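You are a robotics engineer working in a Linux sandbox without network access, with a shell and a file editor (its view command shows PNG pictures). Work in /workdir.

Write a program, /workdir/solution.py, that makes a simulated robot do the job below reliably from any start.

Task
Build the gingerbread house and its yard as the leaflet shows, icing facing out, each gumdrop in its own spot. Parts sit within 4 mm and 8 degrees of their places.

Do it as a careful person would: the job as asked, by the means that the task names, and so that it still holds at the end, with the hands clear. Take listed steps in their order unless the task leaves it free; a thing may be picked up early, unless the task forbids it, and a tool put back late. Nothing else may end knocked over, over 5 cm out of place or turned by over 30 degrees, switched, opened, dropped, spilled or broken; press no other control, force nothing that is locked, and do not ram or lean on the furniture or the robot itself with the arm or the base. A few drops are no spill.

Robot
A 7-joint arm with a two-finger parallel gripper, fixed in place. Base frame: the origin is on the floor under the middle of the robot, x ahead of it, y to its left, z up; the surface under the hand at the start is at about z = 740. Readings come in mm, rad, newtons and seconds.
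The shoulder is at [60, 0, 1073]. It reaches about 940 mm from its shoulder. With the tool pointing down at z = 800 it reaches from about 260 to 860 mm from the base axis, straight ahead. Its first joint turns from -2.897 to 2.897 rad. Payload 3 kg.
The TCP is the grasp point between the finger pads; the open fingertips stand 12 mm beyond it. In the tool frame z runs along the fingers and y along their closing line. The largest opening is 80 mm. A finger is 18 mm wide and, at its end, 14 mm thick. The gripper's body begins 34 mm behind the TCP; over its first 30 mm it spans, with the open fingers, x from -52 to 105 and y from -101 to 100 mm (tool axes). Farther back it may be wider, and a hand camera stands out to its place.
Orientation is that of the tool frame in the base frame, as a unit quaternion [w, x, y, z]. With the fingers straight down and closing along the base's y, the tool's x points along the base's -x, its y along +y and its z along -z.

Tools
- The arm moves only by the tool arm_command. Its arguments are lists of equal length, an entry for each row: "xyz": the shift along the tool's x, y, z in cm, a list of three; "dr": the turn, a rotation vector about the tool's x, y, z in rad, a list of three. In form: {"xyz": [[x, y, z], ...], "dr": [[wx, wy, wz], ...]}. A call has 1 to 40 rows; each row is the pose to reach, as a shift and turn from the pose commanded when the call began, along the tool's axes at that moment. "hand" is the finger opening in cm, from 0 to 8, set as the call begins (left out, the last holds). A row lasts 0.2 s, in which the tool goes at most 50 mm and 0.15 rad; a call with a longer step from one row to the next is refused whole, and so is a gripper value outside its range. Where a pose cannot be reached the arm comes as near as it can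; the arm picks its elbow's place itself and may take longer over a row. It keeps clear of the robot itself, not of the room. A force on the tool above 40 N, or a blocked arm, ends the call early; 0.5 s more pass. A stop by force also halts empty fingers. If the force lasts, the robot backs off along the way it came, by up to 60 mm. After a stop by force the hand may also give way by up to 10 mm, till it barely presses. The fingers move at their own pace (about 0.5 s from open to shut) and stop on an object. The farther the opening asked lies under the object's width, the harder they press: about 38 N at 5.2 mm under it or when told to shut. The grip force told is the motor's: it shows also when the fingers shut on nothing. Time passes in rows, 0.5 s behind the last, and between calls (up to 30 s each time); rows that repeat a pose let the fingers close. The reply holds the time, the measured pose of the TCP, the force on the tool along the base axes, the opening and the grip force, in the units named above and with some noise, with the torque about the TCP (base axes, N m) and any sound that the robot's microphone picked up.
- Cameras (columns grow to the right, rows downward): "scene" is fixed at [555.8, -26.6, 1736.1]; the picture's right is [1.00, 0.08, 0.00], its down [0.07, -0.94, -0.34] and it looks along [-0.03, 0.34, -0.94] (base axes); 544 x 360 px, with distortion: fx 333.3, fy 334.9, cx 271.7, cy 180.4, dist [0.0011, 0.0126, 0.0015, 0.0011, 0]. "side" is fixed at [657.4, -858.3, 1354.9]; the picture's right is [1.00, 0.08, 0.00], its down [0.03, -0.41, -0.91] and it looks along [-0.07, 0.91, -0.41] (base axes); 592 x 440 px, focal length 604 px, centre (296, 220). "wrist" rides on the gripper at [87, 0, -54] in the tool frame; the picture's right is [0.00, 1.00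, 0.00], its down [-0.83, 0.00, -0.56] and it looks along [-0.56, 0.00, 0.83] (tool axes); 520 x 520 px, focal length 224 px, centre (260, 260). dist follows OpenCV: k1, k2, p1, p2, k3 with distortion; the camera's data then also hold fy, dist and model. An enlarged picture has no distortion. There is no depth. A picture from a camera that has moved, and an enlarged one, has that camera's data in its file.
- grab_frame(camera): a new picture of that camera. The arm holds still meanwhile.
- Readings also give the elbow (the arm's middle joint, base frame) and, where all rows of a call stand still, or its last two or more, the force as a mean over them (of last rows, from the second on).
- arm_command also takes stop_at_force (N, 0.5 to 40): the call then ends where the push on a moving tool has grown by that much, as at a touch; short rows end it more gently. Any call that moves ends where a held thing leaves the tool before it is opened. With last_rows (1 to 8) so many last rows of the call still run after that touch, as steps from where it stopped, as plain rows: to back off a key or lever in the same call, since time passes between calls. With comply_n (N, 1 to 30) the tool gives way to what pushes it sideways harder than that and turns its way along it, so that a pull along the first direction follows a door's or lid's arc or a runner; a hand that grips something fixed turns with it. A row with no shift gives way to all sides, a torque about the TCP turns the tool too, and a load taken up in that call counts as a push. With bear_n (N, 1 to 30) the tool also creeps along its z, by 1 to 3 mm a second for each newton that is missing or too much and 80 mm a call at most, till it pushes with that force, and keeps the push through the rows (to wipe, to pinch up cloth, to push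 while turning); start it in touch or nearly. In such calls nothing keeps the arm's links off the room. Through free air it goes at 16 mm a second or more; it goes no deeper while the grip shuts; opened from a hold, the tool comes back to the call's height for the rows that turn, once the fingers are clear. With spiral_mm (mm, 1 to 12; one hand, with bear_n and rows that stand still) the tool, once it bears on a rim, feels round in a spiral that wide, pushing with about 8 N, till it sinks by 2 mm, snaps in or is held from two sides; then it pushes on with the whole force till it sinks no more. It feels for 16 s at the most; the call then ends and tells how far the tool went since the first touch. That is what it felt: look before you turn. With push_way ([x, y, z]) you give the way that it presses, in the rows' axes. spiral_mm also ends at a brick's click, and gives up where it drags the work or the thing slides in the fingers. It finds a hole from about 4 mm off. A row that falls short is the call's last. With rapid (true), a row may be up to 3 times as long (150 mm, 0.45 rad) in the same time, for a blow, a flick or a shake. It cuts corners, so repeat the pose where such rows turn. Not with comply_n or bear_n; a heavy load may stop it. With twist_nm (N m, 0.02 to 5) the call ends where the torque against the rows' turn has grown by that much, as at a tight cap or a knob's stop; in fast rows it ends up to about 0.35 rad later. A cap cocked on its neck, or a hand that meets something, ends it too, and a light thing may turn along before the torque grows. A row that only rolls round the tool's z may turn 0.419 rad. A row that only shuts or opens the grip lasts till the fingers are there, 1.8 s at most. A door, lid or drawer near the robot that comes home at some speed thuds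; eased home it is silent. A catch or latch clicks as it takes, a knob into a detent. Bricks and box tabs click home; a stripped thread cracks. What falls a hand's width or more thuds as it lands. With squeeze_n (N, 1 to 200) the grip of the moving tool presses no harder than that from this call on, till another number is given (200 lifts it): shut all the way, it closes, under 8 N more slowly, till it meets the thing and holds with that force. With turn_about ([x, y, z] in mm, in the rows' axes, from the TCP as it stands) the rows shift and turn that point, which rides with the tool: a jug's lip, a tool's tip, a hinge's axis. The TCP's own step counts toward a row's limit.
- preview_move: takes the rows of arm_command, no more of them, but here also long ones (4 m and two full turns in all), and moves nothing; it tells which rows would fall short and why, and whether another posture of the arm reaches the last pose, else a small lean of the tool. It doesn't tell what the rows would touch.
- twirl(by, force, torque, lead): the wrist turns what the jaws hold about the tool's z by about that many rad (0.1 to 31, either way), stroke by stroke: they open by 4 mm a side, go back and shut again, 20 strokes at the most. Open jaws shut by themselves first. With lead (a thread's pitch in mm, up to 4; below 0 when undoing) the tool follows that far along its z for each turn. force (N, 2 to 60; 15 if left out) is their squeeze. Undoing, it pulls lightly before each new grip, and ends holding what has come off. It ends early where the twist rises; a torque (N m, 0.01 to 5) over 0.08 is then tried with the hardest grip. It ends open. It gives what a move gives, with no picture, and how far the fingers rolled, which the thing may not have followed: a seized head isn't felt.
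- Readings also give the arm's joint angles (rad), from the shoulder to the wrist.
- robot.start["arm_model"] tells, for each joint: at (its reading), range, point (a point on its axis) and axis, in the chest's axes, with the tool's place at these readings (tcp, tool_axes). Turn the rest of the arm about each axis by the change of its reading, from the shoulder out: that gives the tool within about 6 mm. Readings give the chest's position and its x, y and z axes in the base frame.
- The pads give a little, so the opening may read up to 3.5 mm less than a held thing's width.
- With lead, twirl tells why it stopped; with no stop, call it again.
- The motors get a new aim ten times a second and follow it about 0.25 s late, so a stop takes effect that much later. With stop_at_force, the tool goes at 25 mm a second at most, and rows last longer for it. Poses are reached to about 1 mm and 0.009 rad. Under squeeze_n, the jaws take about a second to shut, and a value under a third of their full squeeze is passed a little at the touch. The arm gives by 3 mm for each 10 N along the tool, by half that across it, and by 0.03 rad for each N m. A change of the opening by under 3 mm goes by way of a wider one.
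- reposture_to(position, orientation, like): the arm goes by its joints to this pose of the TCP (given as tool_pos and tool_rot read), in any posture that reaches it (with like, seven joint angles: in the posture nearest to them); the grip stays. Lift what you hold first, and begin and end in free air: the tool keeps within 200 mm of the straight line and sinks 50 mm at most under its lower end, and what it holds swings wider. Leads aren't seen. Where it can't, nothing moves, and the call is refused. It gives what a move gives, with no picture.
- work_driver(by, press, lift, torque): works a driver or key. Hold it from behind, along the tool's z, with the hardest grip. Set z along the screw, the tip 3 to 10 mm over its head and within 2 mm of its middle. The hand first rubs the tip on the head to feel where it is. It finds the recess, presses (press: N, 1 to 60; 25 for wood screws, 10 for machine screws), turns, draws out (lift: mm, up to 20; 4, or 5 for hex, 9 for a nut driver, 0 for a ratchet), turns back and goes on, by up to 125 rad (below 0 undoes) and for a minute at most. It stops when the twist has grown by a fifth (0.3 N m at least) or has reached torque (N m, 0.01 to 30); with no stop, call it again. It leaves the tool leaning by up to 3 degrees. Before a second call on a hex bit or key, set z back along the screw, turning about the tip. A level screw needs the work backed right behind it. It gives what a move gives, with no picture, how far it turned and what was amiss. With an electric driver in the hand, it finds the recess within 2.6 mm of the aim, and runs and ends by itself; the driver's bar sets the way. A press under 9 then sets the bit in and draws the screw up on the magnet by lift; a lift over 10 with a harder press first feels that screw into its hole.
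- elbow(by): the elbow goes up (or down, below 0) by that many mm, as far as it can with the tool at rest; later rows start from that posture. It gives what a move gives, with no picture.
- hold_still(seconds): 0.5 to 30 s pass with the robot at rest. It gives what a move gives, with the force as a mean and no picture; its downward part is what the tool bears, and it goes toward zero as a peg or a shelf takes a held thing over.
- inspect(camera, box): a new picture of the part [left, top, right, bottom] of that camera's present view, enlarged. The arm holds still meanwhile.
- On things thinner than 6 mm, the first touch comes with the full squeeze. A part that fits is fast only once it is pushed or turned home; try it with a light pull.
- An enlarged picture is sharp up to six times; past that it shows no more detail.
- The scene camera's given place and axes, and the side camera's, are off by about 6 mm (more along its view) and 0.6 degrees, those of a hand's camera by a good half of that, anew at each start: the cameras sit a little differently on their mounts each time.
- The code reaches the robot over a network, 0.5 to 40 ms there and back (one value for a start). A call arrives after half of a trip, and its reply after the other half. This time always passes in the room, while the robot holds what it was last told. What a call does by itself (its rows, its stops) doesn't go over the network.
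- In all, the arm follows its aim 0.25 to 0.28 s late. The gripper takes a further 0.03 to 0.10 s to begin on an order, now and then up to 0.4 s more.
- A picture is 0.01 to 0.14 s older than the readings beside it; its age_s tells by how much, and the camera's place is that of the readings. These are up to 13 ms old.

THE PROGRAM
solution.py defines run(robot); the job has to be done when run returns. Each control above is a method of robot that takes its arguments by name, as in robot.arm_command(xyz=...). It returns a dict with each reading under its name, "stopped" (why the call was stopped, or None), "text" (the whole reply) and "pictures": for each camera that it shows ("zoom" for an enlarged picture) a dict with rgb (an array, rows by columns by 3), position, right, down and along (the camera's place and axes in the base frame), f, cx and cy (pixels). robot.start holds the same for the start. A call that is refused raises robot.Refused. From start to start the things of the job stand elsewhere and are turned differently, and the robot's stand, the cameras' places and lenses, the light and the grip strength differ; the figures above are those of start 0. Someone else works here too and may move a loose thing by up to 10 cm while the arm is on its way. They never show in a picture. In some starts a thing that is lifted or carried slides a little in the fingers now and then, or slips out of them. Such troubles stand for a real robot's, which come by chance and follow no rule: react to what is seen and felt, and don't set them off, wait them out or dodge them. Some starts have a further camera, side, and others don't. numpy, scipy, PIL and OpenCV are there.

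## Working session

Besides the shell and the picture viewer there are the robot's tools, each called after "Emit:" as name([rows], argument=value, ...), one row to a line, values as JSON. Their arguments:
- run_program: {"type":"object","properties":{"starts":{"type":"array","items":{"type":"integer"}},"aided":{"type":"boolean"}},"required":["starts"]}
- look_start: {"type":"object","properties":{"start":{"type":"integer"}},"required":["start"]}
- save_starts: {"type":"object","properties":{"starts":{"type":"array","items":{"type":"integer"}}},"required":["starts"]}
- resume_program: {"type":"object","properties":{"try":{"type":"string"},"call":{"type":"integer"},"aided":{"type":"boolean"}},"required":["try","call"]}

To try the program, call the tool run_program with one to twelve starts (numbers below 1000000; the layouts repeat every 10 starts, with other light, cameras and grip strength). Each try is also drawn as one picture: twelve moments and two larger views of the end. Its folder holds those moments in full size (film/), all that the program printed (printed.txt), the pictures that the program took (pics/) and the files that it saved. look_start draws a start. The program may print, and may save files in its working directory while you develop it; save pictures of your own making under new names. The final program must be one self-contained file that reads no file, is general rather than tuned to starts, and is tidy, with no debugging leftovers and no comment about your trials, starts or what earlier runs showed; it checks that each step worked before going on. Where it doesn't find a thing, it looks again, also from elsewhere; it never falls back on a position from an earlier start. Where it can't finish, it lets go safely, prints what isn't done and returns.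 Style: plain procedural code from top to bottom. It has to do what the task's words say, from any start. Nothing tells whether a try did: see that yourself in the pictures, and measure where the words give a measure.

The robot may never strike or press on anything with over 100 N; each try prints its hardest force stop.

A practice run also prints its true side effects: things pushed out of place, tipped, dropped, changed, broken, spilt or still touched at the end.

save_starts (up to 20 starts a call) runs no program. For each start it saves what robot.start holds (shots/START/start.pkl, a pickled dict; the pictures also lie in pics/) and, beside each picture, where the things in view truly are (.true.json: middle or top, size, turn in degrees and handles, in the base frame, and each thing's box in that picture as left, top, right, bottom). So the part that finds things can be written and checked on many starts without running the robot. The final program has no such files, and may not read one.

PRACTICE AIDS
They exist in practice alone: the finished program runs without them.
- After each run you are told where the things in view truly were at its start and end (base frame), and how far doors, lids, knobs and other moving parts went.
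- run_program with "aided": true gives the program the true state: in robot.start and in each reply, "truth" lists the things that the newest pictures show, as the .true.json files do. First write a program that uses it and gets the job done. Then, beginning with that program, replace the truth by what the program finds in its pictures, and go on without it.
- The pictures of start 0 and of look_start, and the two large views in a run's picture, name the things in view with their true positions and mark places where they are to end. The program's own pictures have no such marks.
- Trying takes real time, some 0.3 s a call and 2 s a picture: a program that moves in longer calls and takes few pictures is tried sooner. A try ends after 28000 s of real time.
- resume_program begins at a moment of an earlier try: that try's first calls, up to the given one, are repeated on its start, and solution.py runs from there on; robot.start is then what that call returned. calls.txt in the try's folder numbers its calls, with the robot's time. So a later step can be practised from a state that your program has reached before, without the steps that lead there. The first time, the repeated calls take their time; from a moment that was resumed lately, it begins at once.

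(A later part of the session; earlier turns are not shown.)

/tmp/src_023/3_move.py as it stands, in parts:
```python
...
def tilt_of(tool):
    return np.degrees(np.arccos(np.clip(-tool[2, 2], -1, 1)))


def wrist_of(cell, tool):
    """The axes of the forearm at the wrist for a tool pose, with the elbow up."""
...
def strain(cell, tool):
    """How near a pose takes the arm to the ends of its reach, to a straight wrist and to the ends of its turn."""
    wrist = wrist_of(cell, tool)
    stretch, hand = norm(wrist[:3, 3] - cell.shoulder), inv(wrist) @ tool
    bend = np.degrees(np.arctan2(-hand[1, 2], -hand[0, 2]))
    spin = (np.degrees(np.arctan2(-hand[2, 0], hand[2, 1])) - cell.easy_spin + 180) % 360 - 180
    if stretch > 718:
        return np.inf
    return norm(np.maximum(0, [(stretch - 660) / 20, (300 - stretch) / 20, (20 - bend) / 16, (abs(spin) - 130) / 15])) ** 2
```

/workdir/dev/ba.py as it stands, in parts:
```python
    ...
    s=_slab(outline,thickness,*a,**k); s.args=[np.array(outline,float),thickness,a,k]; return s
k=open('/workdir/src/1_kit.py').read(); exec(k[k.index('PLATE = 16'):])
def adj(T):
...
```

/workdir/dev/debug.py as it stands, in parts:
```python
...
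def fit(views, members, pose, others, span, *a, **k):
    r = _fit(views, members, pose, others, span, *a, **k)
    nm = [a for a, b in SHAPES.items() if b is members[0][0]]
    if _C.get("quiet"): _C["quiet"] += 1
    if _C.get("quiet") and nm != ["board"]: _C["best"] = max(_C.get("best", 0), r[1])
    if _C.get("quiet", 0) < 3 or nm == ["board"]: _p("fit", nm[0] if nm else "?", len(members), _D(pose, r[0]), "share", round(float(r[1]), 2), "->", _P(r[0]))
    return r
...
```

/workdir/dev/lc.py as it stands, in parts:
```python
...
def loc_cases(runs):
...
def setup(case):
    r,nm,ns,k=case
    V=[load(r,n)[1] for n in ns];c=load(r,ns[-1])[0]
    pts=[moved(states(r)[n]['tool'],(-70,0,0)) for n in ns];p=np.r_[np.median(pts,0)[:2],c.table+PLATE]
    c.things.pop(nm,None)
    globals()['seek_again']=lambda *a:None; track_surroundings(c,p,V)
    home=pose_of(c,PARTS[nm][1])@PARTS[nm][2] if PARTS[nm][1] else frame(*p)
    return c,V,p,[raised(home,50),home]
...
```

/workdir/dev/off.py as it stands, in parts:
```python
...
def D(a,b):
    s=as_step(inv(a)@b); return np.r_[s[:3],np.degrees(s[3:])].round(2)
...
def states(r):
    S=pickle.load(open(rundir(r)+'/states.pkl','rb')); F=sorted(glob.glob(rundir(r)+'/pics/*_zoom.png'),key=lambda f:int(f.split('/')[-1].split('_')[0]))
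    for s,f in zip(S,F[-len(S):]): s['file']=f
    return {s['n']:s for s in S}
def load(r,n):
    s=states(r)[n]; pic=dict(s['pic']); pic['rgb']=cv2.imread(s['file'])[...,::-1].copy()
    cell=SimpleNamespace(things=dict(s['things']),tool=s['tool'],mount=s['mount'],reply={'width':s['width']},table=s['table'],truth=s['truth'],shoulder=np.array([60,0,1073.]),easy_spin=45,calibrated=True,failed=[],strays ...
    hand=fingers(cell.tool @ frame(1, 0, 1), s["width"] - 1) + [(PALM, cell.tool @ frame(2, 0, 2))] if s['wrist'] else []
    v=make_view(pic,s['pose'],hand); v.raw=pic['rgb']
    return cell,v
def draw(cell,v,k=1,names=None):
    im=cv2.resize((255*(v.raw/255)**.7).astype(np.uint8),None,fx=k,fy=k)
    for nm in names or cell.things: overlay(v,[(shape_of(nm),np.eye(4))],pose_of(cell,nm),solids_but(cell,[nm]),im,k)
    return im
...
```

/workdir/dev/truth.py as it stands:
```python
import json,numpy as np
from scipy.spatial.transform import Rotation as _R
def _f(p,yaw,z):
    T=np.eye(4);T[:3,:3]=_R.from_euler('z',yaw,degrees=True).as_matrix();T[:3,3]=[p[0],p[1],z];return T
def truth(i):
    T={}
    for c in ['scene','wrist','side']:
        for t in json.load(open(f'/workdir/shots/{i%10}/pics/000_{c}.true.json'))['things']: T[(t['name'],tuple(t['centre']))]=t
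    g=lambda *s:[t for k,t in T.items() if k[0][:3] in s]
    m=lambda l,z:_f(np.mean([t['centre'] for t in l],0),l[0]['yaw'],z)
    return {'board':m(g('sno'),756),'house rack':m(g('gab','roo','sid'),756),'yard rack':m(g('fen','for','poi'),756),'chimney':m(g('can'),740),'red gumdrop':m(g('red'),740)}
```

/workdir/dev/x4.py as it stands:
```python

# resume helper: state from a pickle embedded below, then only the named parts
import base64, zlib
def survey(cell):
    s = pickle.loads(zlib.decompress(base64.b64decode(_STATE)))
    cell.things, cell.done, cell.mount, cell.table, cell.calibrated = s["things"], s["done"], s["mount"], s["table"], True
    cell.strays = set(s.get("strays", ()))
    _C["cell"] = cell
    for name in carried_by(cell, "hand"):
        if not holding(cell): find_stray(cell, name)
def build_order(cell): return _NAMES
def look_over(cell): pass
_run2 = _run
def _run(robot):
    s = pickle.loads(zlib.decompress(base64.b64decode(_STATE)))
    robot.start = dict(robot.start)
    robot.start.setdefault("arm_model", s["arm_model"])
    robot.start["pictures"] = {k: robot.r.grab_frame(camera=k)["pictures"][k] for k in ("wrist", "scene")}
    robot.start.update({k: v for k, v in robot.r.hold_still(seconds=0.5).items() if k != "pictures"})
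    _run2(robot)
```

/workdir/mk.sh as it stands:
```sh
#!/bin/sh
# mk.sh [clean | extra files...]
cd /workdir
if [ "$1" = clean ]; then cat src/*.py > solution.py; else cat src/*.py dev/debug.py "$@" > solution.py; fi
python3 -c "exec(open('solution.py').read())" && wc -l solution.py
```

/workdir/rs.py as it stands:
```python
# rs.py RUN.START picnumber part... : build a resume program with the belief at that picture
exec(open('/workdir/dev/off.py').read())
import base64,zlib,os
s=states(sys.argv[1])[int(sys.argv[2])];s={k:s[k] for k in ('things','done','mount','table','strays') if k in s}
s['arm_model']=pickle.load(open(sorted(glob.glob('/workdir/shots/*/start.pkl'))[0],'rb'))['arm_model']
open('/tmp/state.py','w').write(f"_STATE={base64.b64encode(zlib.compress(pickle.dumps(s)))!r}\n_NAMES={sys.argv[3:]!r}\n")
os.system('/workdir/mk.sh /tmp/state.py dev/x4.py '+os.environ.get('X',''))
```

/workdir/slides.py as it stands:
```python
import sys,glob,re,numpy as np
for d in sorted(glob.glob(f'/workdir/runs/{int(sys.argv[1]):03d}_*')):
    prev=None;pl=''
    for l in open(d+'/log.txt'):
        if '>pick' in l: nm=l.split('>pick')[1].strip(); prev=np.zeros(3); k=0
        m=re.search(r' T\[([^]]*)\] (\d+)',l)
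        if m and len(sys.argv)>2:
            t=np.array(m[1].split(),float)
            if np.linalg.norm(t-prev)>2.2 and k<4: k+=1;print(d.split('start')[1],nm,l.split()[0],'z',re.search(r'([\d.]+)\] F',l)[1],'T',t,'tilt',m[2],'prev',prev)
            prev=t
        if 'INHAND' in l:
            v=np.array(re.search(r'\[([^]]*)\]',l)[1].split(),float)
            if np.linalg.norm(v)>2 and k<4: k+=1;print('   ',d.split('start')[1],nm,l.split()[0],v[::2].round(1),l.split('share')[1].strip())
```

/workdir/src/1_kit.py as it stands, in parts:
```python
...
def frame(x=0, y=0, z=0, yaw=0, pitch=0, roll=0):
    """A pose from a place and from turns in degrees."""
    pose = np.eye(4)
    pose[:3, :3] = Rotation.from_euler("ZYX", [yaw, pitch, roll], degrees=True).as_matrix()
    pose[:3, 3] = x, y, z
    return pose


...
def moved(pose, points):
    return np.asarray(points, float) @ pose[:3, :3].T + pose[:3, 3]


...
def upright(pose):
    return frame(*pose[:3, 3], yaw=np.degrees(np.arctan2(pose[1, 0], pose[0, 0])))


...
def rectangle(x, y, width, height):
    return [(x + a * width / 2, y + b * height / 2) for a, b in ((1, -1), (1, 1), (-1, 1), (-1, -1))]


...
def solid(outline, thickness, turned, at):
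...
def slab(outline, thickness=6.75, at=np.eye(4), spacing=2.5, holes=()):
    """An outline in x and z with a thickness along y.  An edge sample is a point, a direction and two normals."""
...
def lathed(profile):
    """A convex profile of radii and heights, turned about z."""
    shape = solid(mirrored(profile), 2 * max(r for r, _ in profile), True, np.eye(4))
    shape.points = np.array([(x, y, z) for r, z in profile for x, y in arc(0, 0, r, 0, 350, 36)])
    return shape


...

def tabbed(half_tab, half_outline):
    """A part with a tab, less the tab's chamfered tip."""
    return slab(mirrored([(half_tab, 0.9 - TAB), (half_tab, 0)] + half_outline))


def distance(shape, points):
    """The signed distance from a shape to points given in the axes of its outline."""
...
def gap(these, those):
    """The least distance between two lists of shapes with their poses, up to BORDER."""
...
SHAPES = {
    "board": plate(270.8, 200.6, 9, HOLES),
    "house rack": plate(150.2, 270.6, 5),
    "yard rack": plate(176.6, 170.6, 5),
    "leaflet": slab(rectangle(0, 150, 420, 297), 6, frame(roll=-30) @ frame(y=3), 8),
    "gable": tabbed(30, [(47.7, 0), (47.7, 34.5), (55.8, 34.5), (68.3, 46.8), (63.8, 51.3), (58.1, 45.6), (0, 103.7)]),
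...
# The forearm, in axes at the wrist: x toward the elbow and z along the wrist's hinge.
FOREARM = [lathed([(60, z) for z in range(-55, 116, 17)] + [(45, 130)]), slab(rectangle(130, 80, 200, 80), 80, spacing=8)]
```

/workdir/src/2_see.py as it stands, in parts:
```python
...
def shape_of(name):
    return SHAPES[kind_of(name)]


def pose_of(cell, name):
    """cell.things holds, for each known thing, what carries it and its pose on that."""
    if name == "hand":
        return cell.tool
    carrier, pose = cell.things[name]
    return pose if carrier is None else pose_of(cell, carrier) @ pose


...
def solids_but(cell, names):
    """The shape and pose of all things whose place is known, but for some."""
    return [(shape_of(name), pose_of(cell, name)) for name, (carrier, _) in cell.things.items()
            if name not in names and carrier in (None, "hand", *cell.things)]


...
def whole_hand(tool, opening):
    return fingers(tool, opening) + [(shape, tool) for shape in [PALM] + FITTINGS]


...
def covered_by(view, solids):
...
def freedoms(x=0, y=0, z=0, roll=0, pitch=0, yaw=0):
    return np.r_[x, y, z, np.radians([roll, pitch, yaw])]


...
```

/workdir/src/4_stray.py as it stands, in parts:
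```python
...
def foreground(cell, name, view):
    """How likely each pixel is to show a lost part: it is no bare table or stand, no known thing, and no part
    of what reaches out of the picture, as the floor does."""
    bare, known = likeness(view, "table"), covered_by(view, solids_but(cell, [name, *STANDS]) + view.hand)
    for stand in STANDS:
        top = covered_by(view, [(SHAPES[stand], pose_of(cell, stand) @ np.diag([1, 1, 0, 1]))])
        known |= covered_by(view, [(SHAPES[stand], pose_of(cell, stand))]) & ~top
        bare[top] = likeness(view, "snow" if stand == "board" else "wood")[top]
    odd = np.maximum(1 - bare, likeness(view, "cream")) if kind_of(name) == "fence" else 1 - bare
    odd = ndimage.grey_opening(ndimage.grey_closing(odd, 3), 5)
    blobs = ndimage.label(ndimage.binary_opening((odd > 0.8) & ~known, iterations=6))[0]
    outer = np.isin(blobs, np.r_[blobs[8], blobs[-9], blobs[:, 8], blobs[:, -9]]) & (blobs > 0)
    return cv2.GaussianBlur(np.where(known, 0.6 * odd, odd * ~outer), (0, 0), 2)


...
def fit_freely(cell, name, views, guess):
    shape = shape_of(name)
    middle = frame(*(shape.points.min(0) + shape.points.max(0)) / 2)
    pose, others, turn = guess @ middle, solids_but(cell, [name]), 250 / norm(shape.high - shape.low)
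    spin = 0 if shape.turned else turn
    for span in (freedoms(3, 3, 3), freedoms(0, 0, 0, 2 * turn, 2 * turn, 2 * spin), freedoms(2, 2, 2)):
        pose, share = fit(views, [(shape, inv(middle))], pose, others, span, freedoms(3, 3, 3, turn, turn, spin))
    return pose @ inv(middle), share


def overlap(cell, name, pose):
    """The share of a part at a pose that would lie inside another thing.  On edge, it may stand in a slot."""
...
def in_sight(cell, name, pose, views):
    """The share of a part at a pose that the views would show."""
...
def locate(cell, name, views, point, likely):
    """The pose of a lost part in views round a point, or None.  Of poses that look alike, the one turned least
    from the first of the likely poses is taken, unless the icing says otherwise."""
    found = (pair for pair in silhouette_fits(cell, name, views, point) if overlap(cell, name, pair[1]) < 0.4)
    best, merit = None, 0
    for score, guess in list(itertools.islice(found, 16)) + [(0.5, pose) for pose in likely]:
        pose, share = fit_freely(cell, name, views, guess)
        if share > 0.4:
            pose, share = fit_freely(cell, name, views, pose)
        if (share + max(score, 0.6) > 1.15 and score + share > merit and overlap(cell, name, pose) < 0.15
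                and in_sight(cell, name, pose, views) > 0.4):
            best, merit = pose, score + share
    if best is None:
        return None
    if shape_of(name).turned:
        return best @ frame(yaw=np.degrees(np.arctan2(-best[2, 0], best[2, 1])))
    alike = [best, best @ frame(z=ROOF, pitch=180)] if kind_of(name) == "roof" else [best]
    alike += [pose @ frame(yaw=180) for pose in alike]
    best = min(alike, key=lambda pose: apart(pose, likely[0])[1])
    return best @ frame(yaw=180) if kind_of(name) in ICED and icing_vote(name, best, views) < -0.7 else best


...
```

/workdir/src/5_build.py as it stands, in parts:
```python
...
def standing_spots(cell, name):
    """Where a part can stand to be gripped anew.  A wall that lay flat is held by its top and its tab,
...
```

```bash
cd /workdir && python3 - <<'E'
import re
p='src/1_kit.py';s=open(p).read()
s=s.replace('''def tabbed(half_tab''','''def propped(width, height, lean):
    """A sheet that leans back.  The room behind it, where its props are, counts as solid."""
    sheet = slab(rectangle(0, height / 2 + 1.5, width, height), 6, frame(roll=-lean) @ frame(y=3), 8)
    _, depth, top = sheet.points.max(0)
    shape = slab([(0, 0), (depth, 0), (depth, top - 3), (depth - 5, top)], width, frame(yaw=90), 8)
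    shape.edges, shape.points = sheet.edges, np.vstack([sheet.points, sheet.points * [1, 1, 0]])
    return shape


def tabbed(half_tab''')
s=s.replace('''slab(rectangle(0, 150, 420, 297), 6, frame(roll=-30) @ frame(y=3), 8),''','propped(420, 297, 30),')
s=s.replace('''FOREARM = [lathed([(60, z) for z in range(-55, 116, 17)] + [(45, 130)]), slab(rectangle(130, 80, 200, 80), 80, spacing=8)]''','''FOREARM = [lathed([(60, z) for z in range(-55, 116, 17)] + [(45, 130)]),
           slab(rectangle(130, 80, 200, 80), 80, spacing=8)]''')
open(p,'w').write(s)
p='src/3_move.py';s=open(p).read()
s=s.replace('''    return norm(np.maximum(0, [(stretch - 660) / 20, (300 - stretch) / 20, (20 - bend) / 16, (abs(spin) - 130) / 15])) ** 2''','''    excess = [(stretch - 660) / 20, (300 - stretch) / 20, (20 - bend) / 16, (abs(spin) - 130) / 15]
    return norm(np.maximum(0, excess)) ** 2''')
open(p,'w').write(s)
p='src/4_stray.py';s=open(p).read()
s=s.replace('''        pose, share = fit_freely(cell, name, views, guess)
        if share > 0.4:
            pose, share = fit_freely(cell, name, views, pose)
''','''        pose, share = fit_freely(cell, name, views, guess)
''')
s=s.replace('''    for span in (freedoms(3, 3, 3), freedoms(0, 0, 0, 2 * turn, 2 * turn, 2 * spin), freedoms(2, 2, 2)):
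''','''    for span in 2 * [freedoms(3, 3, 3), freedoms(0, 0, 0, 2 * turn, 2 * turn, 2 * spin), freedoms(2, 2, 2)]:
''')
open(p,'w').write(s)
E
python3 - <<'E'
exec(open('/workdir/dev/off.py').read())
s=SHAPES['leaflet'];print(s.low,s.high,s.points.min(0),s.points.max(0))
d=distance(s,moved(inv(s.at),s.edges[:,0]));print(d.min(),d.max())
# leaflet fits: old against new
old=slab(rectangle(0, 150, 420, 297), 6, frame(roll=-30) @ frame(y=3), 8)
for dd in sorted(glob.glob('/workdir/runs/024_*')):
    r='24.'+dd.split('start')[1]
    n=[int(l.split()[0]) for l in open(dd+'/log.txt') if 'fit leaflet' in l][-1]
    c,v=load(r,n);later=states(r)[min(k for k in states(r) if k>n)]['things']['leaflet'][1]
    o=[]
    for sh in (old,s):
        sp=freedoms(9,9,yaw=5)
        p,q=fit([v],[(sh,np.eye(4))],upright(later)@frame(3,-3,yaw=1),solids_but(c,['leaflet']),sp,sp+freedoms(z=5,roll=1,pitch=1));o.append((p,q))
    print(r,round(o[0][1],2),round(o[1][1],2),D(o[0][0],o[1][0]))
E
(OMP_NUM_THREADS=1 python3 dev/lc.py 25,26 0 all > /tmp/a0 &  OMP_NUM_THREADS=1 python3 dev/lc.py 25,26 1 all > /tmp/a1; wait); cat /tmp/a0 /tmp/a1 | sort
```

```text
[   0. -210.    0.] [154.45 210.   258.51] [-210.      0.75   -1.7 ] [210.   154.45 258.51]
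-2.842170943040401e-14 1.5
25.50 left wall 108 0 err 0.7 tilt 50/50 share 0.75 10
25.50 left wall 117 1 None share False 10
25.50 left wall 127 2 None share False 10
25.50 left wall 135 3 None share False 9
25.50 left wall 143 4 None share False 10
25.50 left wall 158 0 err 0.7 tilt 51/50 share 0.71 12
25.50 left wall 169 1 None share False 13
25.50 left wall 177 2 None share False 12
25.50 left wall 185 3 None share False 12
25.50 left wall 193 4 None share False 8
25.50 left wall 201 5 None share False 6
25.50 left wall 220 0 err 0.4 tilt 90/90 share 0.72 13
25.50 left wall 235 0 err 1.0 tilt 91/90 share 0.74 14
25.51 left fence 489 0 err 0.8 tilt 1/0 share 0.61 11
25.51 left stick 417 0 err 0.8 tilt 92/90 share 0.49 10
25.51 left stick 426 1 err 2.3 tilt 84/90 share 0.55 9
25.51 pointed tree 373 0 err 0.5 tilt 0/0 share 0.67 15
25.53 chimney 387 0 err 0.2 tilt 0/0 share 0.83 11
25.53 pointed tree 454 0 err 0.8 tilt 104/104 share 0.69 12
25.53 pointed tree 472 0 err 0.9 tilt 90/90 share 0.78 13
25.53 pointed tree 513 0 err 0.5 tilt 90/90 share 0.76 12
25.60 right stick 467 0 err 1.5 tilt 92/90 share 0.57 8
25.60 right wall 130 0 err 0.6 tilt 8/8 share 0.81 11
25.61 chimney 448 0 err 1.2 tilt 89/90 share 0.76 10
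25.61 front gable 93 0 err 0.3 tilt 90/90 share 0.68 13
25.61 right stick 597 0 err 0.5 tilt 90/90 share 0.57 8
25.62 back gable 57 0 err 0.4 tilt 0/0 share 0.74 14
25.62 front gable 102 0 err 0.8 tilt 32/33 share 0.71 15
25.62 front gable 115 0 err 0.5 tilt 32/33 share 0.7 14
25.62 front gable 130 0 err 0.5 tilt 32/33 share 0.72 13
25.62 right wall 207 0 err 0.6 tilt 90/90 share 0.77 10
25.63 right fence 523 0 err 1.1 tilt 92/90 share 0.72 10
25.63 right wall 128 0 err 0.8 tilt 0/0 share 0.87 10
25.66 left roof 321 0 err 0.4 tilt 90/90 share 0.83 12
25.67 left roof 329 0 err 0.2 tilt 35/36 share 0.74 12
25.67 left roof 338 1 None share False 11
25.67 left roof 348 2 err 274.8 tilt 90/36 share 0.7 12
25.68 door 203 0 err 0.4 tilt 12/11 share 0.74 9
25.68 left roof 377 0 err 0.6 tilt 90/90 share 0.77 11
25.68 left wall 106 0 err 0.6 tilt 9/8 share 0.78 11
25.68 right wall 157 0 err 0.7 tilt 0/0 share 0.87 11
25.69 right wall 137 0 err 0.4 tilt 91/90 share 0.74 10
25.74 door 174 0 err 1.5 tilt 1/0 share 0.71 9
25.74 left fence 546 0 err 0.6 tilt 1/0 share 0.6 9
25.74 pointed tree 439 0 err 0.4 tilt 0/0 share 0.71 12
26.67 left roof 17 1 None share False 11
26.67 left roof 27 2 None share False 10
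26.67 left roof 35 3 err 268.7 tilt 30/36 share 0.58 12
26.67 left roof 8 0 err 0.6 tilt 36/36 share 0.75 11Traceback (most recent call last):
  File "<stdin>", line 8, in <module>
IndexError: list index out of range
```

```bash
cd /workdir && cat > /tmp/t2.py <<'E'
src=open('/workdir/dev/lc.py').read().split("if __name")[0];exec(src)
ims=[]
for case in [x for x in loc_cases([25,26]) if (x[0],x[2][-1]) in (('25.67',348),('26.67',35))]:
    c,V,p,likely=setup(case);nm=case[1]
    pose=locate(c,nm,V,p,likely)
    if pose is not None:
        print(D(pose_of(c,'leaflet'),pose@frame(z=40)),in_sight(c,nm,pose,V),overlap(c,nm,pose));c.things[nm]=None,pose
    ims+=[draw(c,v,.7) for v in V]
sheet(ims,4)
E
OMP_NUM_THREADS=1 python3 /tmp/t2.py; grep -A4 "confirm leaflet" runs/024_start50/log.txt | cut -c1-150; grep -A9 "confirm leaflet" runs/024_start50/log.txt | grep fit
```

```text
[-169.86   31.47   54.04  -24.5    88.64  -23.29] 0.5066176470588235 0.01764705882352941
[-150.78   21.87   38.45  -30.38    0.63    0.63] 0.5860294117647059 0.0
```

View /workdir/v/m.png

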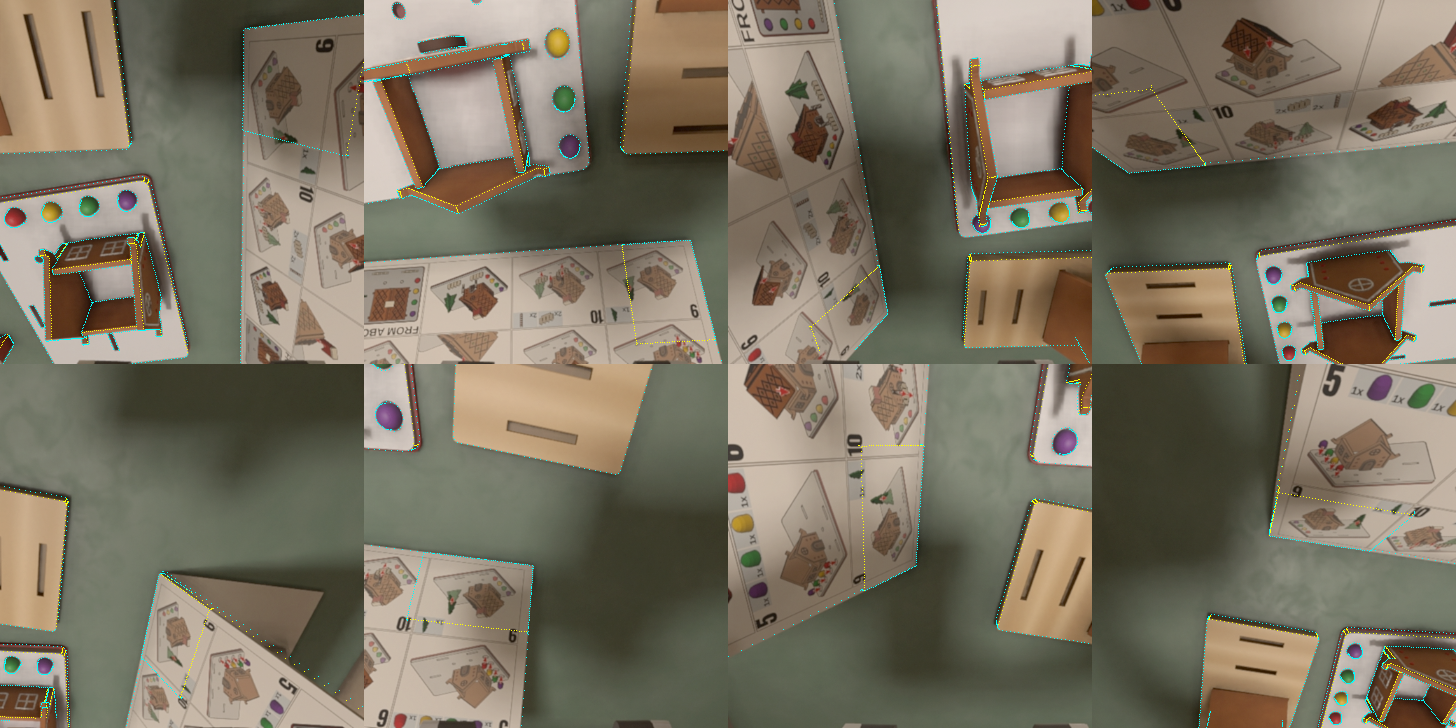

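```bash
cd /workdir && python3 - <<'E'
p='src/4_stray.py';s=open(p).read()
s=s.replace('''    """How likely each pixel is to show a lost part: it is no bare table or stand, no known thing, and no part
    of what reaches out of the picture, as the floor does."""''','''    """How likely each pixel is to show a lost part: it is no bare table or stand, not the leaflet, hardly another
    known thing, and no part of what reaches out of the picture, as the floor does."""''')
s=s.replace('''    return cv2.GaussianBlur(np.where(known, 0.6 * odd, odd * ~outer), (0, 0), 2)''','''    odd[outer | covered_by(view, [(SHAPES["leaflet"], pose_of(cell, "leaflet"))])] = 0
    return cv2.GaussianBlur(np.where(known, 0.6 * odd, odd), (0, 0), 2)''')
open(p,'w').write(s)
E
grep -n "leaflet" runs/024_start50/log.txt | head; ls runs/024_start50; python3 - <<'E'
exec(open('/workdir/dev/off.py').read())
s=SHAPES['leaflet']
old=slab(rectangle(0, 150, 420, 297), 6, frame(roll=-30) @ frame(y=3), 8)
for dd in sorted(glob.glob('/workdir/runs/02[45]_*')):
    r=dd.split('/')[-1][1:3]+'.'+dd.split('start')[1]
    n=[int(l.split()[0]) for l in open(dd+'/log.txt') if 'fit leaflet' in l]
    if not n: print(r,'none');continue
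    n=n[-1]
    c,v=load(r,n);later=states(r)[min(k for k in states(r) if k>n)]['things']['leaflet'][1]
    o=[]
    for sh in (old,s):
        sp=freedoms(9,9,yaw=5)
        p,q=fit([v],[(sh,np.eye(4))],upright(later)@frame(3,-3,yaw=1),solids_but(c,['leaflet']),sp,sp+freedoms(z=5,roll=1,pitch=1));o.append((p,q))
    print(r,round(o[0][1],2),round(o[1][1],2),D(o[0][0],o[1][0]))
E
(OMP_NUM_THREADS=1 python3 dev/lc.py 25,26 0 all > /tmp/b0 &  OMP_NUM_THREADS=1 python3 dev/lc.py 25,26 1 all > /tmp/b1; wait); cat /tmp/b0 /tmp/b1 | sort | grep -v "err [01]\.[0-9] "
```

```text
calls.txt
film
film.png
log.txt
pics
printed.txt
solution.py
states.pkl
24.50 none
24.51 none
24.52 0.98 0.98 [-0. -0.  0. -0. -0.  0.]
24.53 none
24.54 0.92 0.92 [-0.  0.  0. -0.  0. -0.]
24.55 0.75 0.75 [ 0.  0.  0. -0.  0. -0.]
24.56 1.0 1.0 [ 0.  0.  0. -0.  0.  0.]
24.57 0.98 0.98 [ 0.  0.  0.  0. -0.  0.]
24.58 0.97 0.97 [ 0.  0.  0. -0. -0.  0.]
24.59 0.95 0.95 [ 0.  0.  0.  0. -0.  0.]
24.64 0.8 0.8 [ 0. -0.  0. -0. -0. -0.]
24.65 0.98 0.98 [-0. -0.  0.  0. -0. -0.]
25.50 0.97 0.97 [ 0.  0.  0.  0. -0.  0.]
25.51 0.71 0.71 [ 0.  0.  0.  0.  0. -0.]
25.53 1.0 1.0 [-0.  0.  0.  0.  0.  0.]
25.60 0.97 0.97 [-0.  0.  0.  0. -0. -0.]
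25.61 0.97 0.97 [ 0.  0.  0. -0. -0. -0.]
25.62 0.99 0.99 [-0.  0.  0.  0. -0.  0.]
25.63 0.99 0.99 [ 0.  0.  0. -0.  0.  0.]
25.66 0.99 0.99 [ 0.  0. -0.  0. -0. -0.]
25.67 0.78 0.78 [-0. -0.  0. -0.  0.  0.]
25.68 0.98 0.98 [-0.  0.  0. -0.  0. -0.]
25.69 0.98 0.98 [ 0.  0.  0.  0. -0. -0.]
25.74 0.96 0.96 [ 0.  0.  0.  0. -0.  0.]
25.50 left wall 117 1 None share False 11
25.50 left wall 127 2 None share False 10
25.50 left wall 135 3 None share False 10
25.50 left wall 143 4 None share False 9
25.50 left wall 169 1 None share False 10
25.50 left wall 177 2 None share False 9
25.50 left wall 185 3 None share False 10
25.50 left wall 193 4 None share False 5
25.50 left wall 201 5 None share False 5
25.51 left stick 426 1 err 2.3 tilt 84/90 share 0.55 8
25.67 left roof 338 1 None share False 11
25.67 left roof 348 2 None share False 11
26.67 left roof 17 1 None share False 12
26.67 left roof 27 2 None share False 11
26.67 left roof 35 3 None share False 9
```

```bash
cd /workdir && python3 rs.py 25.67 321 "left roof" "right roof"
```

```text
1707 solution.py
```

Emit:
resume_program(try="025_start67", call=320, aided=true)

```text
start 67: the program ran to its end; ended at 570 s after 12 calls; force stops 0; side effects: none; picture: runs/027_start67/film.png
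truly, at the start (base frame, mm): snow board middle [243.0, 562.0, 748.0], turned 2.0 degrees; side wall cookie middle [-24.0, 403.0, 778.0], turned -5.0 degrees; gable cookie middle [-8.0, 587.0, 803.0], turned -5.0 degrees; roof cookie middle [-16.0, 495.0, 786.0], turned -5.0 degrees; fence cookie middle [499.0, 501.0, 766.0], turned 7.0 degrees; peppermint stick middle [541.0, 567.0, 776.0], turned 7.0 degrees; side wall cookie middle [-20.0, 449.0, 778.0], turned -5.0 degrees; gable cookie middle [-4.0, 633.0, 803.0], turned -5.0 degrees; roof cookie middle [-12.0, 541.0, 786.0], turned -5.0 degrees; fence cookie middle [588.0, 512.0, 766.0], turned 7.0 degrees; peppermint stick middle [590.0, 573.0, 776.0], turned 7.0 degrees; door cookie middle [486.0, 560.0, 773.0], turned 7.0 degrees; forked tree cookie middle [484.0, 620.0, 783.0], turned 7.0 degrees; pointed tree cookie middle [573.0, 631.0, 790.0], turned 7.0 degrees; candy chimney middle [323.0, 394.0, 760.0], turned 89.0 degrees; red gumdrop middle [568.0, 431.0, 751.0], turned -87.0 degrees
truly, at the end (base frame, mm): snow board middle [243.0, 562.0, 748.0], turned 2.0 degrees; side wall cookie middle [168.0, 594.0, 778.0], turned -88.0 degrees; gable cookie middle [214.0, 550.0, 803.0], turned 2.0 degrees; roof cookie middle [-16.0, 492.0, 787.0], turned -5.0 degrees; fence cookie middle [499.0, 501.0, 766.0], turned 7.0 degrees; peppermint stick middle [541.0, 566.0, 776.0], turned 7.0 degrees; side wall cookie middle [257.0, 598.0, 778.0], turned 92.0 degrees; gable cookie middle [211.0, 641.0, 803.0], turned -177.0 degrees; roof cookie middle [-14.0, 519.0, 789.0], turned -5.0 degrees; fence cookie middle [588.0, 512.0, 766.0], turned 7.0 degrees; peppermint stick middle [590.0, 573.0, 776.0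], turned 7.0 degrees; door cookie middle [214.0, 540.0, 773.0], turned 2.0 degrees; forked tree cookie middle [484.0, 620.0, 783.0], turned 7.0 degrees; pointed tree cookie middle [573.0, 631.0, 790.0], turned 7.0 degrees; candy chimney middle [323.0, 394.0, 760.0], turned 89.0 degrees; red gumdrop middle [127.0, 510.0, 761.0], turned -111.0 degrees
Stopped: the left roof could not be picked up.  Not in place: left roof, right roof, chimney, forked tree, pointed tree, left stick, right stick, left fence, right fence.
real 48 cpu 20
```

```bash
cd /workdir && python3 lg.py 25.69 137 200 | grep -v "fit wall" | cut -c1-170; echo; python3 lg.py 25.50 235 400 | grep -v "fit wall" | cut -c1-150 | grep -E "choose|STOP|<|>" | head -60
```

```text
137 fit house rack 3 [0.38 -0.01 -0.09] share 0.8 
137 >locate right wall _ _ _
137 <locate [328.1 415.7 758.8 -45.6 -0.1 90.6]
137 <find_stray False
137 >pick right wall
137 <choose None
138 <choose right wall cost 80.2 grip [-0. 10.8 -13. 90. 80. 180. ] board -90.0 False
139 . 11 [336.1 424.7 830.9] F [-0.5 -0.3 -0.4] w 66.2 {hnp.float64(6.6)}
140 . 2 [338.0 425.1 812.7] F [0.1 0.0 0.0] w 66.2
141 . 12 [337.1 424.5 770.3] F [-0.2 0.7 0.0] w 66.2 {s5}
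141 <settle True [-0.37 0.04 -0.11 -0.04 -0.11 -0.4 ] n=0
142 . 3 [337.1 424.4 770.3] F [1.1 0.0 0.0] w 50.8 {h0.0} 
143 . 10 [336.9 425.3 828.8] F [-0.4 -0.6 0.3] w 50.8 T[-0.3 0.1 -0.3] 90
143 >place right wall 
144 INHAND [-0.67 0. -0.17 -0. 0.12 0. ] best share 0.85 fits 8
145 . 40 [454.0 331.4 1030.7] F [-0.4 -0.5 0.3] w 50.8 T[0.1 0.1 -0.8] 80
146 . 9 [452.5 330.7 816.9] F [-0.2 0.2 -0.4] w 50.8 T[-0.2 -0.1 -1.1] 90
147 INHAND [-0.28 0. 0.08 0. 0.29 0. ] best share 0.87 fits 4
148 fit board 4 [0.29 2.24 0.37] share 0.71 
149 . 8 [452.3 332.2 789.6] F [-1.1 -0.1 -0.5] w 50.8 {s5} T[-0.7 0.4 -0.9] 90
150 INHAND [-0.01 0. -0.04 -0. 0.1 -0. ] best share 0.86 fits 4
151 fit board 4 [0.71 -0.2 -0.01] share 0.71 
152 <settle True [0.36 0.06 0.59 0.3 0.25 0.01] n=1
153 . 6 [449.8 330.6 770.6] F [-0.1 -0.5 0.7] w 50.8 {s2.5} STOP 6 T[0.1 0.4 -0.9] 90 
154 . 3 [449.8 330.6 770.6] F [0.3 0.2 0.3] w 59.7 {hnp.float64(6.0)} T[0.1 -0.6 -0.9] 90 
155 . 6 [449.1 331.7 819.7] F [0.4 0.1 -0.1] w 59.7
156 fit board 5 [0.35 -0.05 0.53] share 0.61 
156 >pick right wall
156 <choose None
157 <choose right wall cost 64.3 grip [15.8 12.5 22. 140. 0. -90. ] house rack 180.0 False
158 . 28 [488.8 322.6 832.2] F [0.5 -0.2 0.4] w 76.7 {hnp.float64(7.720000000000001)}
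159 . 2 [487.5 324.8 814.3] F [0.5 -0.1 1.1] w 76.7
160 . 12 [488.5 325.8 771.6] F [0.7 -0.9 -0.3] w 76.7 {s5}
161 <settle True [-0.11 0.13 0.26 -0. -0.03 0.04] n=1
162 . 3 [487.8 324.4 771.6] F [-0.4 0.0 -0.3] w 62.4 {h0.0} 
163 . 10 [488.7 323.4 832.4] F [0.6 0.1 0.4] w 62.4 T[-0.2 -0.1 -0.3] 90
163 >place right wall 
164 INHAND [-0.02 0. -0.25 0. 0.05 0. ] best share 0.91 fits 4
165 . 21 [452.3 546.1 886.8] F [1.1 0.7 -1.1] w 62.4 T[-0.2 -0.4 -0.6] 91
166 . 11 [453.0 544.5 865.6] F [0.0 -0.4 -0.4] w 62.4 {s5} STOP 7 T[0. -0.3 -0.3] 90 
166 <travel False [1.553 0.789 -0.682 2.155 -0.227 -0.529 0.709] [-13.56 0.24 -12.13 -0.04 0.2 -0.32]
167 . 2 [452.8 544.7 865.7] F [0.4 -0.5 -0.1] w 62.4 T[-0.1 0.4 -0.7] 90 
168 SHORT row 15 (row 15: joint 6 at its end (1 is at the shoulder); short by 6.0 mm and 0.017 rad; another posture of the arm reaches the last pose)
169 <choose right wall cost 67.0 grip [15.6 12.1 22. 140.1 -0. -90. ] house rack -135.0 False
170 . 34 [305.9 406.3 816.6] F [-0.4 0.0 0.3] w 62.3 T[-0.6 -0.5 -0.6] 90
171 INHAND [-0.03 -0. 0.26 -0. -0. -0. ] best share 0.87 fits 4
172 fit house rack 3 [-0.38 -0.37 0.03] share 0.81 
173 . 8 [306.9 405.5 792.2] F [-0.1 -0.1 0.2] w 62.3 {s5} T[-0.4 0. -0.7] 90
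174 INHAND [0.07 -0. -0.03 -0. 0.03 -0. ] best share 0.89 fits 4
175 fit house rack 3 [0.3 0.26 0.02] share 0.82 
177 <settle True [0.2 -0.3 0.13 -0.14 0.24 -0.26] n=2
178 . 6 [306.6 406.1 771.8] F [-0.1 -0.6 1.7] w 62.3 {s2.5} STOP 6 T[-0.6 0.4 -0.4] 90 
179 . 3 [306.6 406.1 771.8] F [-0.3 0.2 0.1] w 71.3 {hnp.float64(7.12)} T[-0.6 -0.6 -0.4] 90 
180 . 6 [306.7 406.3 822.1] F [-0.4 1.1 0.5] w 71.3
181 fit house rack 4 [-0.29 0.31 0.17] share 0.68 
181 >pick right wall
181 <choose None
182 <choose right wall cost 63.4 grip [15.8 12.5 22. 140. 0. -90. ] house rack 180.0 False
183 . 16 [307.2 405.5 831.0] F [0.1 0.1 0.4] w 77.2 {hnp.float64(7.720000000000001)}
184 . 2 [306.8 405.9 813.2] F [0.2 0.0 0.0] w 77.2
185 . 12 [305.3 405.5 772.5] F [-0.3 -0.7 -0.7] w 77.2 {s5}
185 <settle True [-0.65 0.22 -1.23 -0.18 0.24 0.01] n=0
186 . 3 [305.3 405.5 772.5] F [0.7 0.2 0.0] w 62.2 {h0.0} 
187 . 10 [307.0 406.6 832.7] F [0.3 0.0 0.6] w 62.2 T[-0.9 0.4 -0.9] 90
187 >place right wall 
188 INHAND [-0.05 -0. -0.02 -0. 0.05 -0. ] best share 0.89 fits 4
189 . 33 [450.3 543.3 890.2] F [-0.1 -0.2 0.0] w 62.2 T[-0.2 0.2 -1.1] 90
190 . 12 [452.0 544.4 865.5] F [-1.2 0.3 -0.3] w 62.2 {s5} STOP 9 T[-0.4 -0.2 -1.1] 90 
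190 <travel False [1.705 0.916 -0.929 2.115 -0.52 -0.569 1.131] [-12.29 0.11 -11.14 0.19 0.32 0. ]
191 . 2 [452.3 544.2 865.4] F [-0.5 0.6 -0.4] w 62.2 T[-0.3 -0.7 -0.7] 90 
192 . 8 [451.2 544.2 1027.9] F [-0.9 -0.4 -0.7] w 62.2 T[-1.1 -0.2 -0.7] 90
193 . reposture_to [452.0 544.3 1030.1] F [-1.2 -0.8 0.5] w 62.2 {'position': [452.2999999999999 544.2 1030.061180083988] 'orientation': [5.767677594050669e-17 -0.3358002
194 <choose right wall cost 49.5 grip [17.1 13.1 22. 139.8 -0. -90. ] house rack 180.0 False
195 . 11 [452.9 545.1 889.0] F [-0.3 0.4 0.3] w 62.2 T[-0.9 -0.4 -1.1] 90
196 . 12 [452.4 543.6 865.6] F [0.7 0.5 1.2] w 62.2 {s5} STOP 8 T[-0.5 -0.5 -0.4] 90 
196 <travel False [1.525 0.768 -0.646 2.161 -0.202 -0.518 0.665] [-12.19 -0.74 -11.41 -0.18 0.32 0.06]
197 . 2 [451.7 543.8 865.3] F [-1.2 0.5 -1.3] w 62.2 T[-0.2 -0.1 -0.4] 91 
198 SHORT row 15 (row 15: joint 6 at its end (1 is at the shoulder); short by 6.0 mm and 0.017 rad; another posture of the arm reaches the last pose)
199 <choose right wall cost 68.7 grip [17.1 13.1 22. 139.8 -0. -90. ] house rack -135.0 False
200 . 34 [306.3 406.8 816.7] F [-0.6 -0.2 0.5] w 62.2 T[-0.6 -0.7 -0. ] 90

235 >locate left wall _ _ _
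235 <locate [333.9 374.4 760.1 -14.9 0.2 -90.7]
235 <find_stray False
235 <choose None
236 <choose left wall cost 76.0 grip [-0. -9.4 -11. 90. 90. 0. ] board 45.0 False
239 <settle True [0.53 -0.12 -0.51 -0.09 -0.07 0.04] n=0
241 >place left wall 
249 <settle True [0.24 -0.51 -0.1 -0.34 -0.01 -0.13] n=1
250 . 6 [554.8 141.8 769.1] F [-0.7 -0.7 0.7] w 50.7 {s2.5} STOP 5 T[0.1 -0.3 -0.7] 90 
253 >pick left wall
253 <choose None
254 <choose left wall cost 60.5 grip [15.8 -12.5 22. -140. 0. 90. ] house rack 0.0 False
258 <settle True [-0.76 -0.65 0.05 -0.33 -0.02 -0.02] n=1
260 >place left wall 
266 >seek_again house rack
266 >confirm house rack [383.7 495.3 755.8 -22.1 0. 0. ]
270 <confirm True
271 <choose left wall cost 46.1 grip [16.4 -11.9 22. -140.1 0. 90. ] house rack 0.0 False
280 <settle True [0.29 -0.94 0.25 -0.2 0.07 -0.09] n=1
281 . 5 [427.9 589.5 814.2] F [-0.4 -0.1 0.8] w 62.3 {s5} STOP 3 T[-0.8 2.5 -0.2] 89 
291 <settle True [-0.2 0.4 -0.73 -0.2 0.07 -0.09] n=6
292 . 6 [426.8 589.7 813.9] F [-0.1 -0.4 1.1] w 62.3 {s5} STOP 5 T[-0.5 2.3 -0.3] 90 
299 <settle True [-0.6 0.01 -0.57 -0.04 -0.19 -0.41] n=3
300 . 4 [427.0 589.7 813.9] F [-1.0 0.7 1.9] w 62.3 {s5} STOP 3 T[-0.6 2.2 0. ] 90 
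305 <settle True [-0.15 -0.74 -0.32 0.2 -0.28 -0.07] n=1
306 . 5 [428.5 591.0 814.1] F [0.6 -1.1 1.7] w 62.3 {s5} STOP 4 T[-0.8 3. -0.2] 90 
311 <settle True [-0.71 0.24 -0.12 0.04 0.19 -0.03] n=1
312 . 5 [426.4 588.2 813.9] F [-0.5 -0.2 1.1] w 62.3 {s5} STOP 3 T[-0.5 2.1 -0.8] 90 
315 <seat False
317 <choose left wall cost 48.1 grip [16.4 -11.9 22. -140.1 0. 90. ] house rack 0.0 False
327 <settle True [-0.16 0.34 -0.47 0.1 0.11 -0.05] n=2
328 . 5 [427.1 590.1 814.0] F [-0.1 -0.8 0.8] w 62.3 {s5} STOP 3 T[-0.6 3.2 -0.6] 90 
334 <settle True [0.1 0.17 0.16 0.1 0.11 -0.05] n=2
335 . 5 [426.9 589.5 813.9] F [-1.0 0.3 1.4] w 62.3 {s5} STOP 4 T[-0.5 2.5 -0. ] 90 
340 <settle True [0.26 0.32 0.12 0.1 0.11 -0.05] n=1
341 . 6 [426.7 589.9 813.9] F [0.9 -1.0 1.1] w 62.3 {s5} STOP 5 T[-0.6 3.1 0.1] 90 
346 . 2 [427.7 590.9 814.1] F [-0.1 -0.4 0.8] w 62.3 {s5} STOP 2 T[-0.7 2.3 -0.4] 90 
346 <settle False [-2.59 0.01 -0.83 0.15 0.29 -0.01] n=0
349 <seat False
351 <choose left wall cost 50.1 grip [16.4 -11.9 22. -140.1 0. 90. ] house rack 0.0 False
360 <settle True [-0.13 0.34 -0.5 -0.1 -0.05 -0.03] n=1
361 . 5 [427.1 589.8 814.0] F [-1.2 -0.1 1.5] w 62.3 {s5} STOP 3 T[-0.6 3.4 -0.5] 90 
368 <settle True [-0.09 -0.07 -0.39 -0.02 0.01 -0.07] n=3
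369 . 5 [427.2 589.8 814.0] F [0.0 -0.6 0.6] w 62.3 {s5} STOP 3 T[-0.6 3.4 -0.5] 90 
374 <settle True [0.01 -0.1 -0.2 -0.02 0.01 -0.07] n=1
375 . 5 [427.6 590.5 814.1] F [-0.5 -1.5 0.6] w 62.3 {s5} STOP 4 T[-0.7 3.5 0. ] 90 
380 <settle True [-0.05 0.06 0.19 -0.02 0.01 -0.07] n=1
381 . 5 [426.7 588.7 813.8] F [-1.0 0.2 0.6] w 62.3 {s5} STOP 4 T[-0.5 3.2 0.1] 90 
384 <seat False
388 <choose left wall cost 52.1 grip [16.4 -11.9 22. -140.1 0. 90. ] house rack 0.0 False
397 <settle True [-0.14 0.7 0.29 0.27 0.11 0.32] n=1
398 . 5 [426.3 589.7 814.1] F [-0.4 -0.1 0.8] w 62.2 {s5} STOP 3 T[-0.7 3.5 -0.3] 89 
```

```bash
cd /workdir && ls runs/025_start69/film runs/025_start62/film; grep -E "^(165|166|190|196) " runs/025_start69/calls.txt; grep -E "^(247) " runs/025_start62/calls.txt; python3 - <<'E'
exec(open('/workdir/dev/off.py').read())
for r,n,pos in (('25.69',164,[453.0,544.5,865.6]),('25.62',245,[528.0,558.4,866.7])):
    c,v=load(r,n);nm='right wall';c.strays={nm}
    best=None
    for sp in standing_spots(c,nm):
        T=pose_of(c,sp.carrier)@sp.at@inv(c.things[nm][1])
        if tilt_of(T)<65 and norm(T[:2,3]-pos[:2])<8:
            print(r,'goal',T[:3,3],'z axis in rack',(inv(pose_of(c,'house rack'))@T)[:3,2],'x axis',(inv(pose_of(c,'house rack'))@T)[:3,0])
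            T[:3,3]=pos
            H=whole_hand(T,62)+[(s,wrist_of(c,T)) for s in FOREARM]
            for o in c.things:
                if o==nm: continue
                g=[round(float(gap([h],[(shape_of(o),pose_of(c,o))])),1) for h in H]
                if min(g)<15: print('  ',o,g)
E
```

```text
runs/025_start62/film:
00_0s.png
01_26s.png
02_46s.png
03_72s.png
04_106s.png
05_140s.png
06_171s.png
07_222s.png
08_279s.png
09_352s.png
10_437s.png
11_563s.png

runs/025_start69/film:
00_0s.png
01_26s.png
02_54s.png
03_75s.png
04_97s.png
05_131s.png
06_164s.png
07_204s.png
08_286s.png
09_364s.png
10_490s.png
11_594s.png
165 290.5 s arm_command
166 292.5 s arm_command
190 366.5 s arm_command
196 376.3 s arm_command
247 519.7 s arm_command
25.69 goal [453.47 544.62 802.6 ] z axis in rack [ 0.    0.77 -0.64] x axis [ 0.   -0.64 -0.77]
   left roof [15.0, 15.0, 15.0, 15.0, 11.7, 15.0, 15.0, 15.0]
   right roof [15.0, 15.0, 15.0, 15.0, 3.9, 15.0, 15.0, 15.0]
25.62 goal [529.1  558.87 801.81] z axis in rack [ 0.    0.77 -0.64] x axis [-0.   -0.64 -0.77]
   left roof [15.0, 15.0, 15.0, 15.0, 12.9, 15.0, 15.0, 15.0]
   right roof [15.0, 15.0, 15.0, 15.0, 3.3, 15.0, 15.0, 15.0]
```

```bash
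cd /workdir && python3 - <<'E'
import json,glob
f=sorted(glob.glob('shots/*/pics/*scene*.true.json'))[0]
d=json.load(open(f))
d=d if isinstance(d,list) else d.get('things',d)
seen=set()
for t in d:
    if t['name'] not in seen: seen.add(t['name']);print(t['name'],t.get('size'))
E
python3 slides.py 2>/dev/null | tail -5; grep -l "find_stray" runs/0{1[2-9],2[1-4]}*/log.txt | while read f; do if ! grep -q DROP $f; then echo $f $(grep -h ">find_stray" $f | head -3); fi; done
```

```text
snow board [276.0, 206.0, 16.0]
side wall cookie [82.0, 7.0, 64.0]
gable cookie [137.0, 7.0, 113.0]
roof cookie [118.0, 7.0, 81.0]
fence cookie [60.0, 7.0, 40.0]
peppermint stick [10.0, 10.0, 60.0]
door cookie [30.0, 7.0, 52.0]
forked tree cookie [60.0, 7.0, 74.0]
pointed tree cookie [60.0, 7.0, 88.0]
candy chimney [32.0, 22.0, 41.0]
red gumdrop [20.0, 20.0, 21.0]
runs/019_start11/log.txt 0 >find_stray front gable
runs/022_start32/log.txt 206 >find_stray green gumdrop
runs/022_start37/log.txt 522 >find_stray right fence
runs/023_start35/log.txt 513 >find_stray left fence
```

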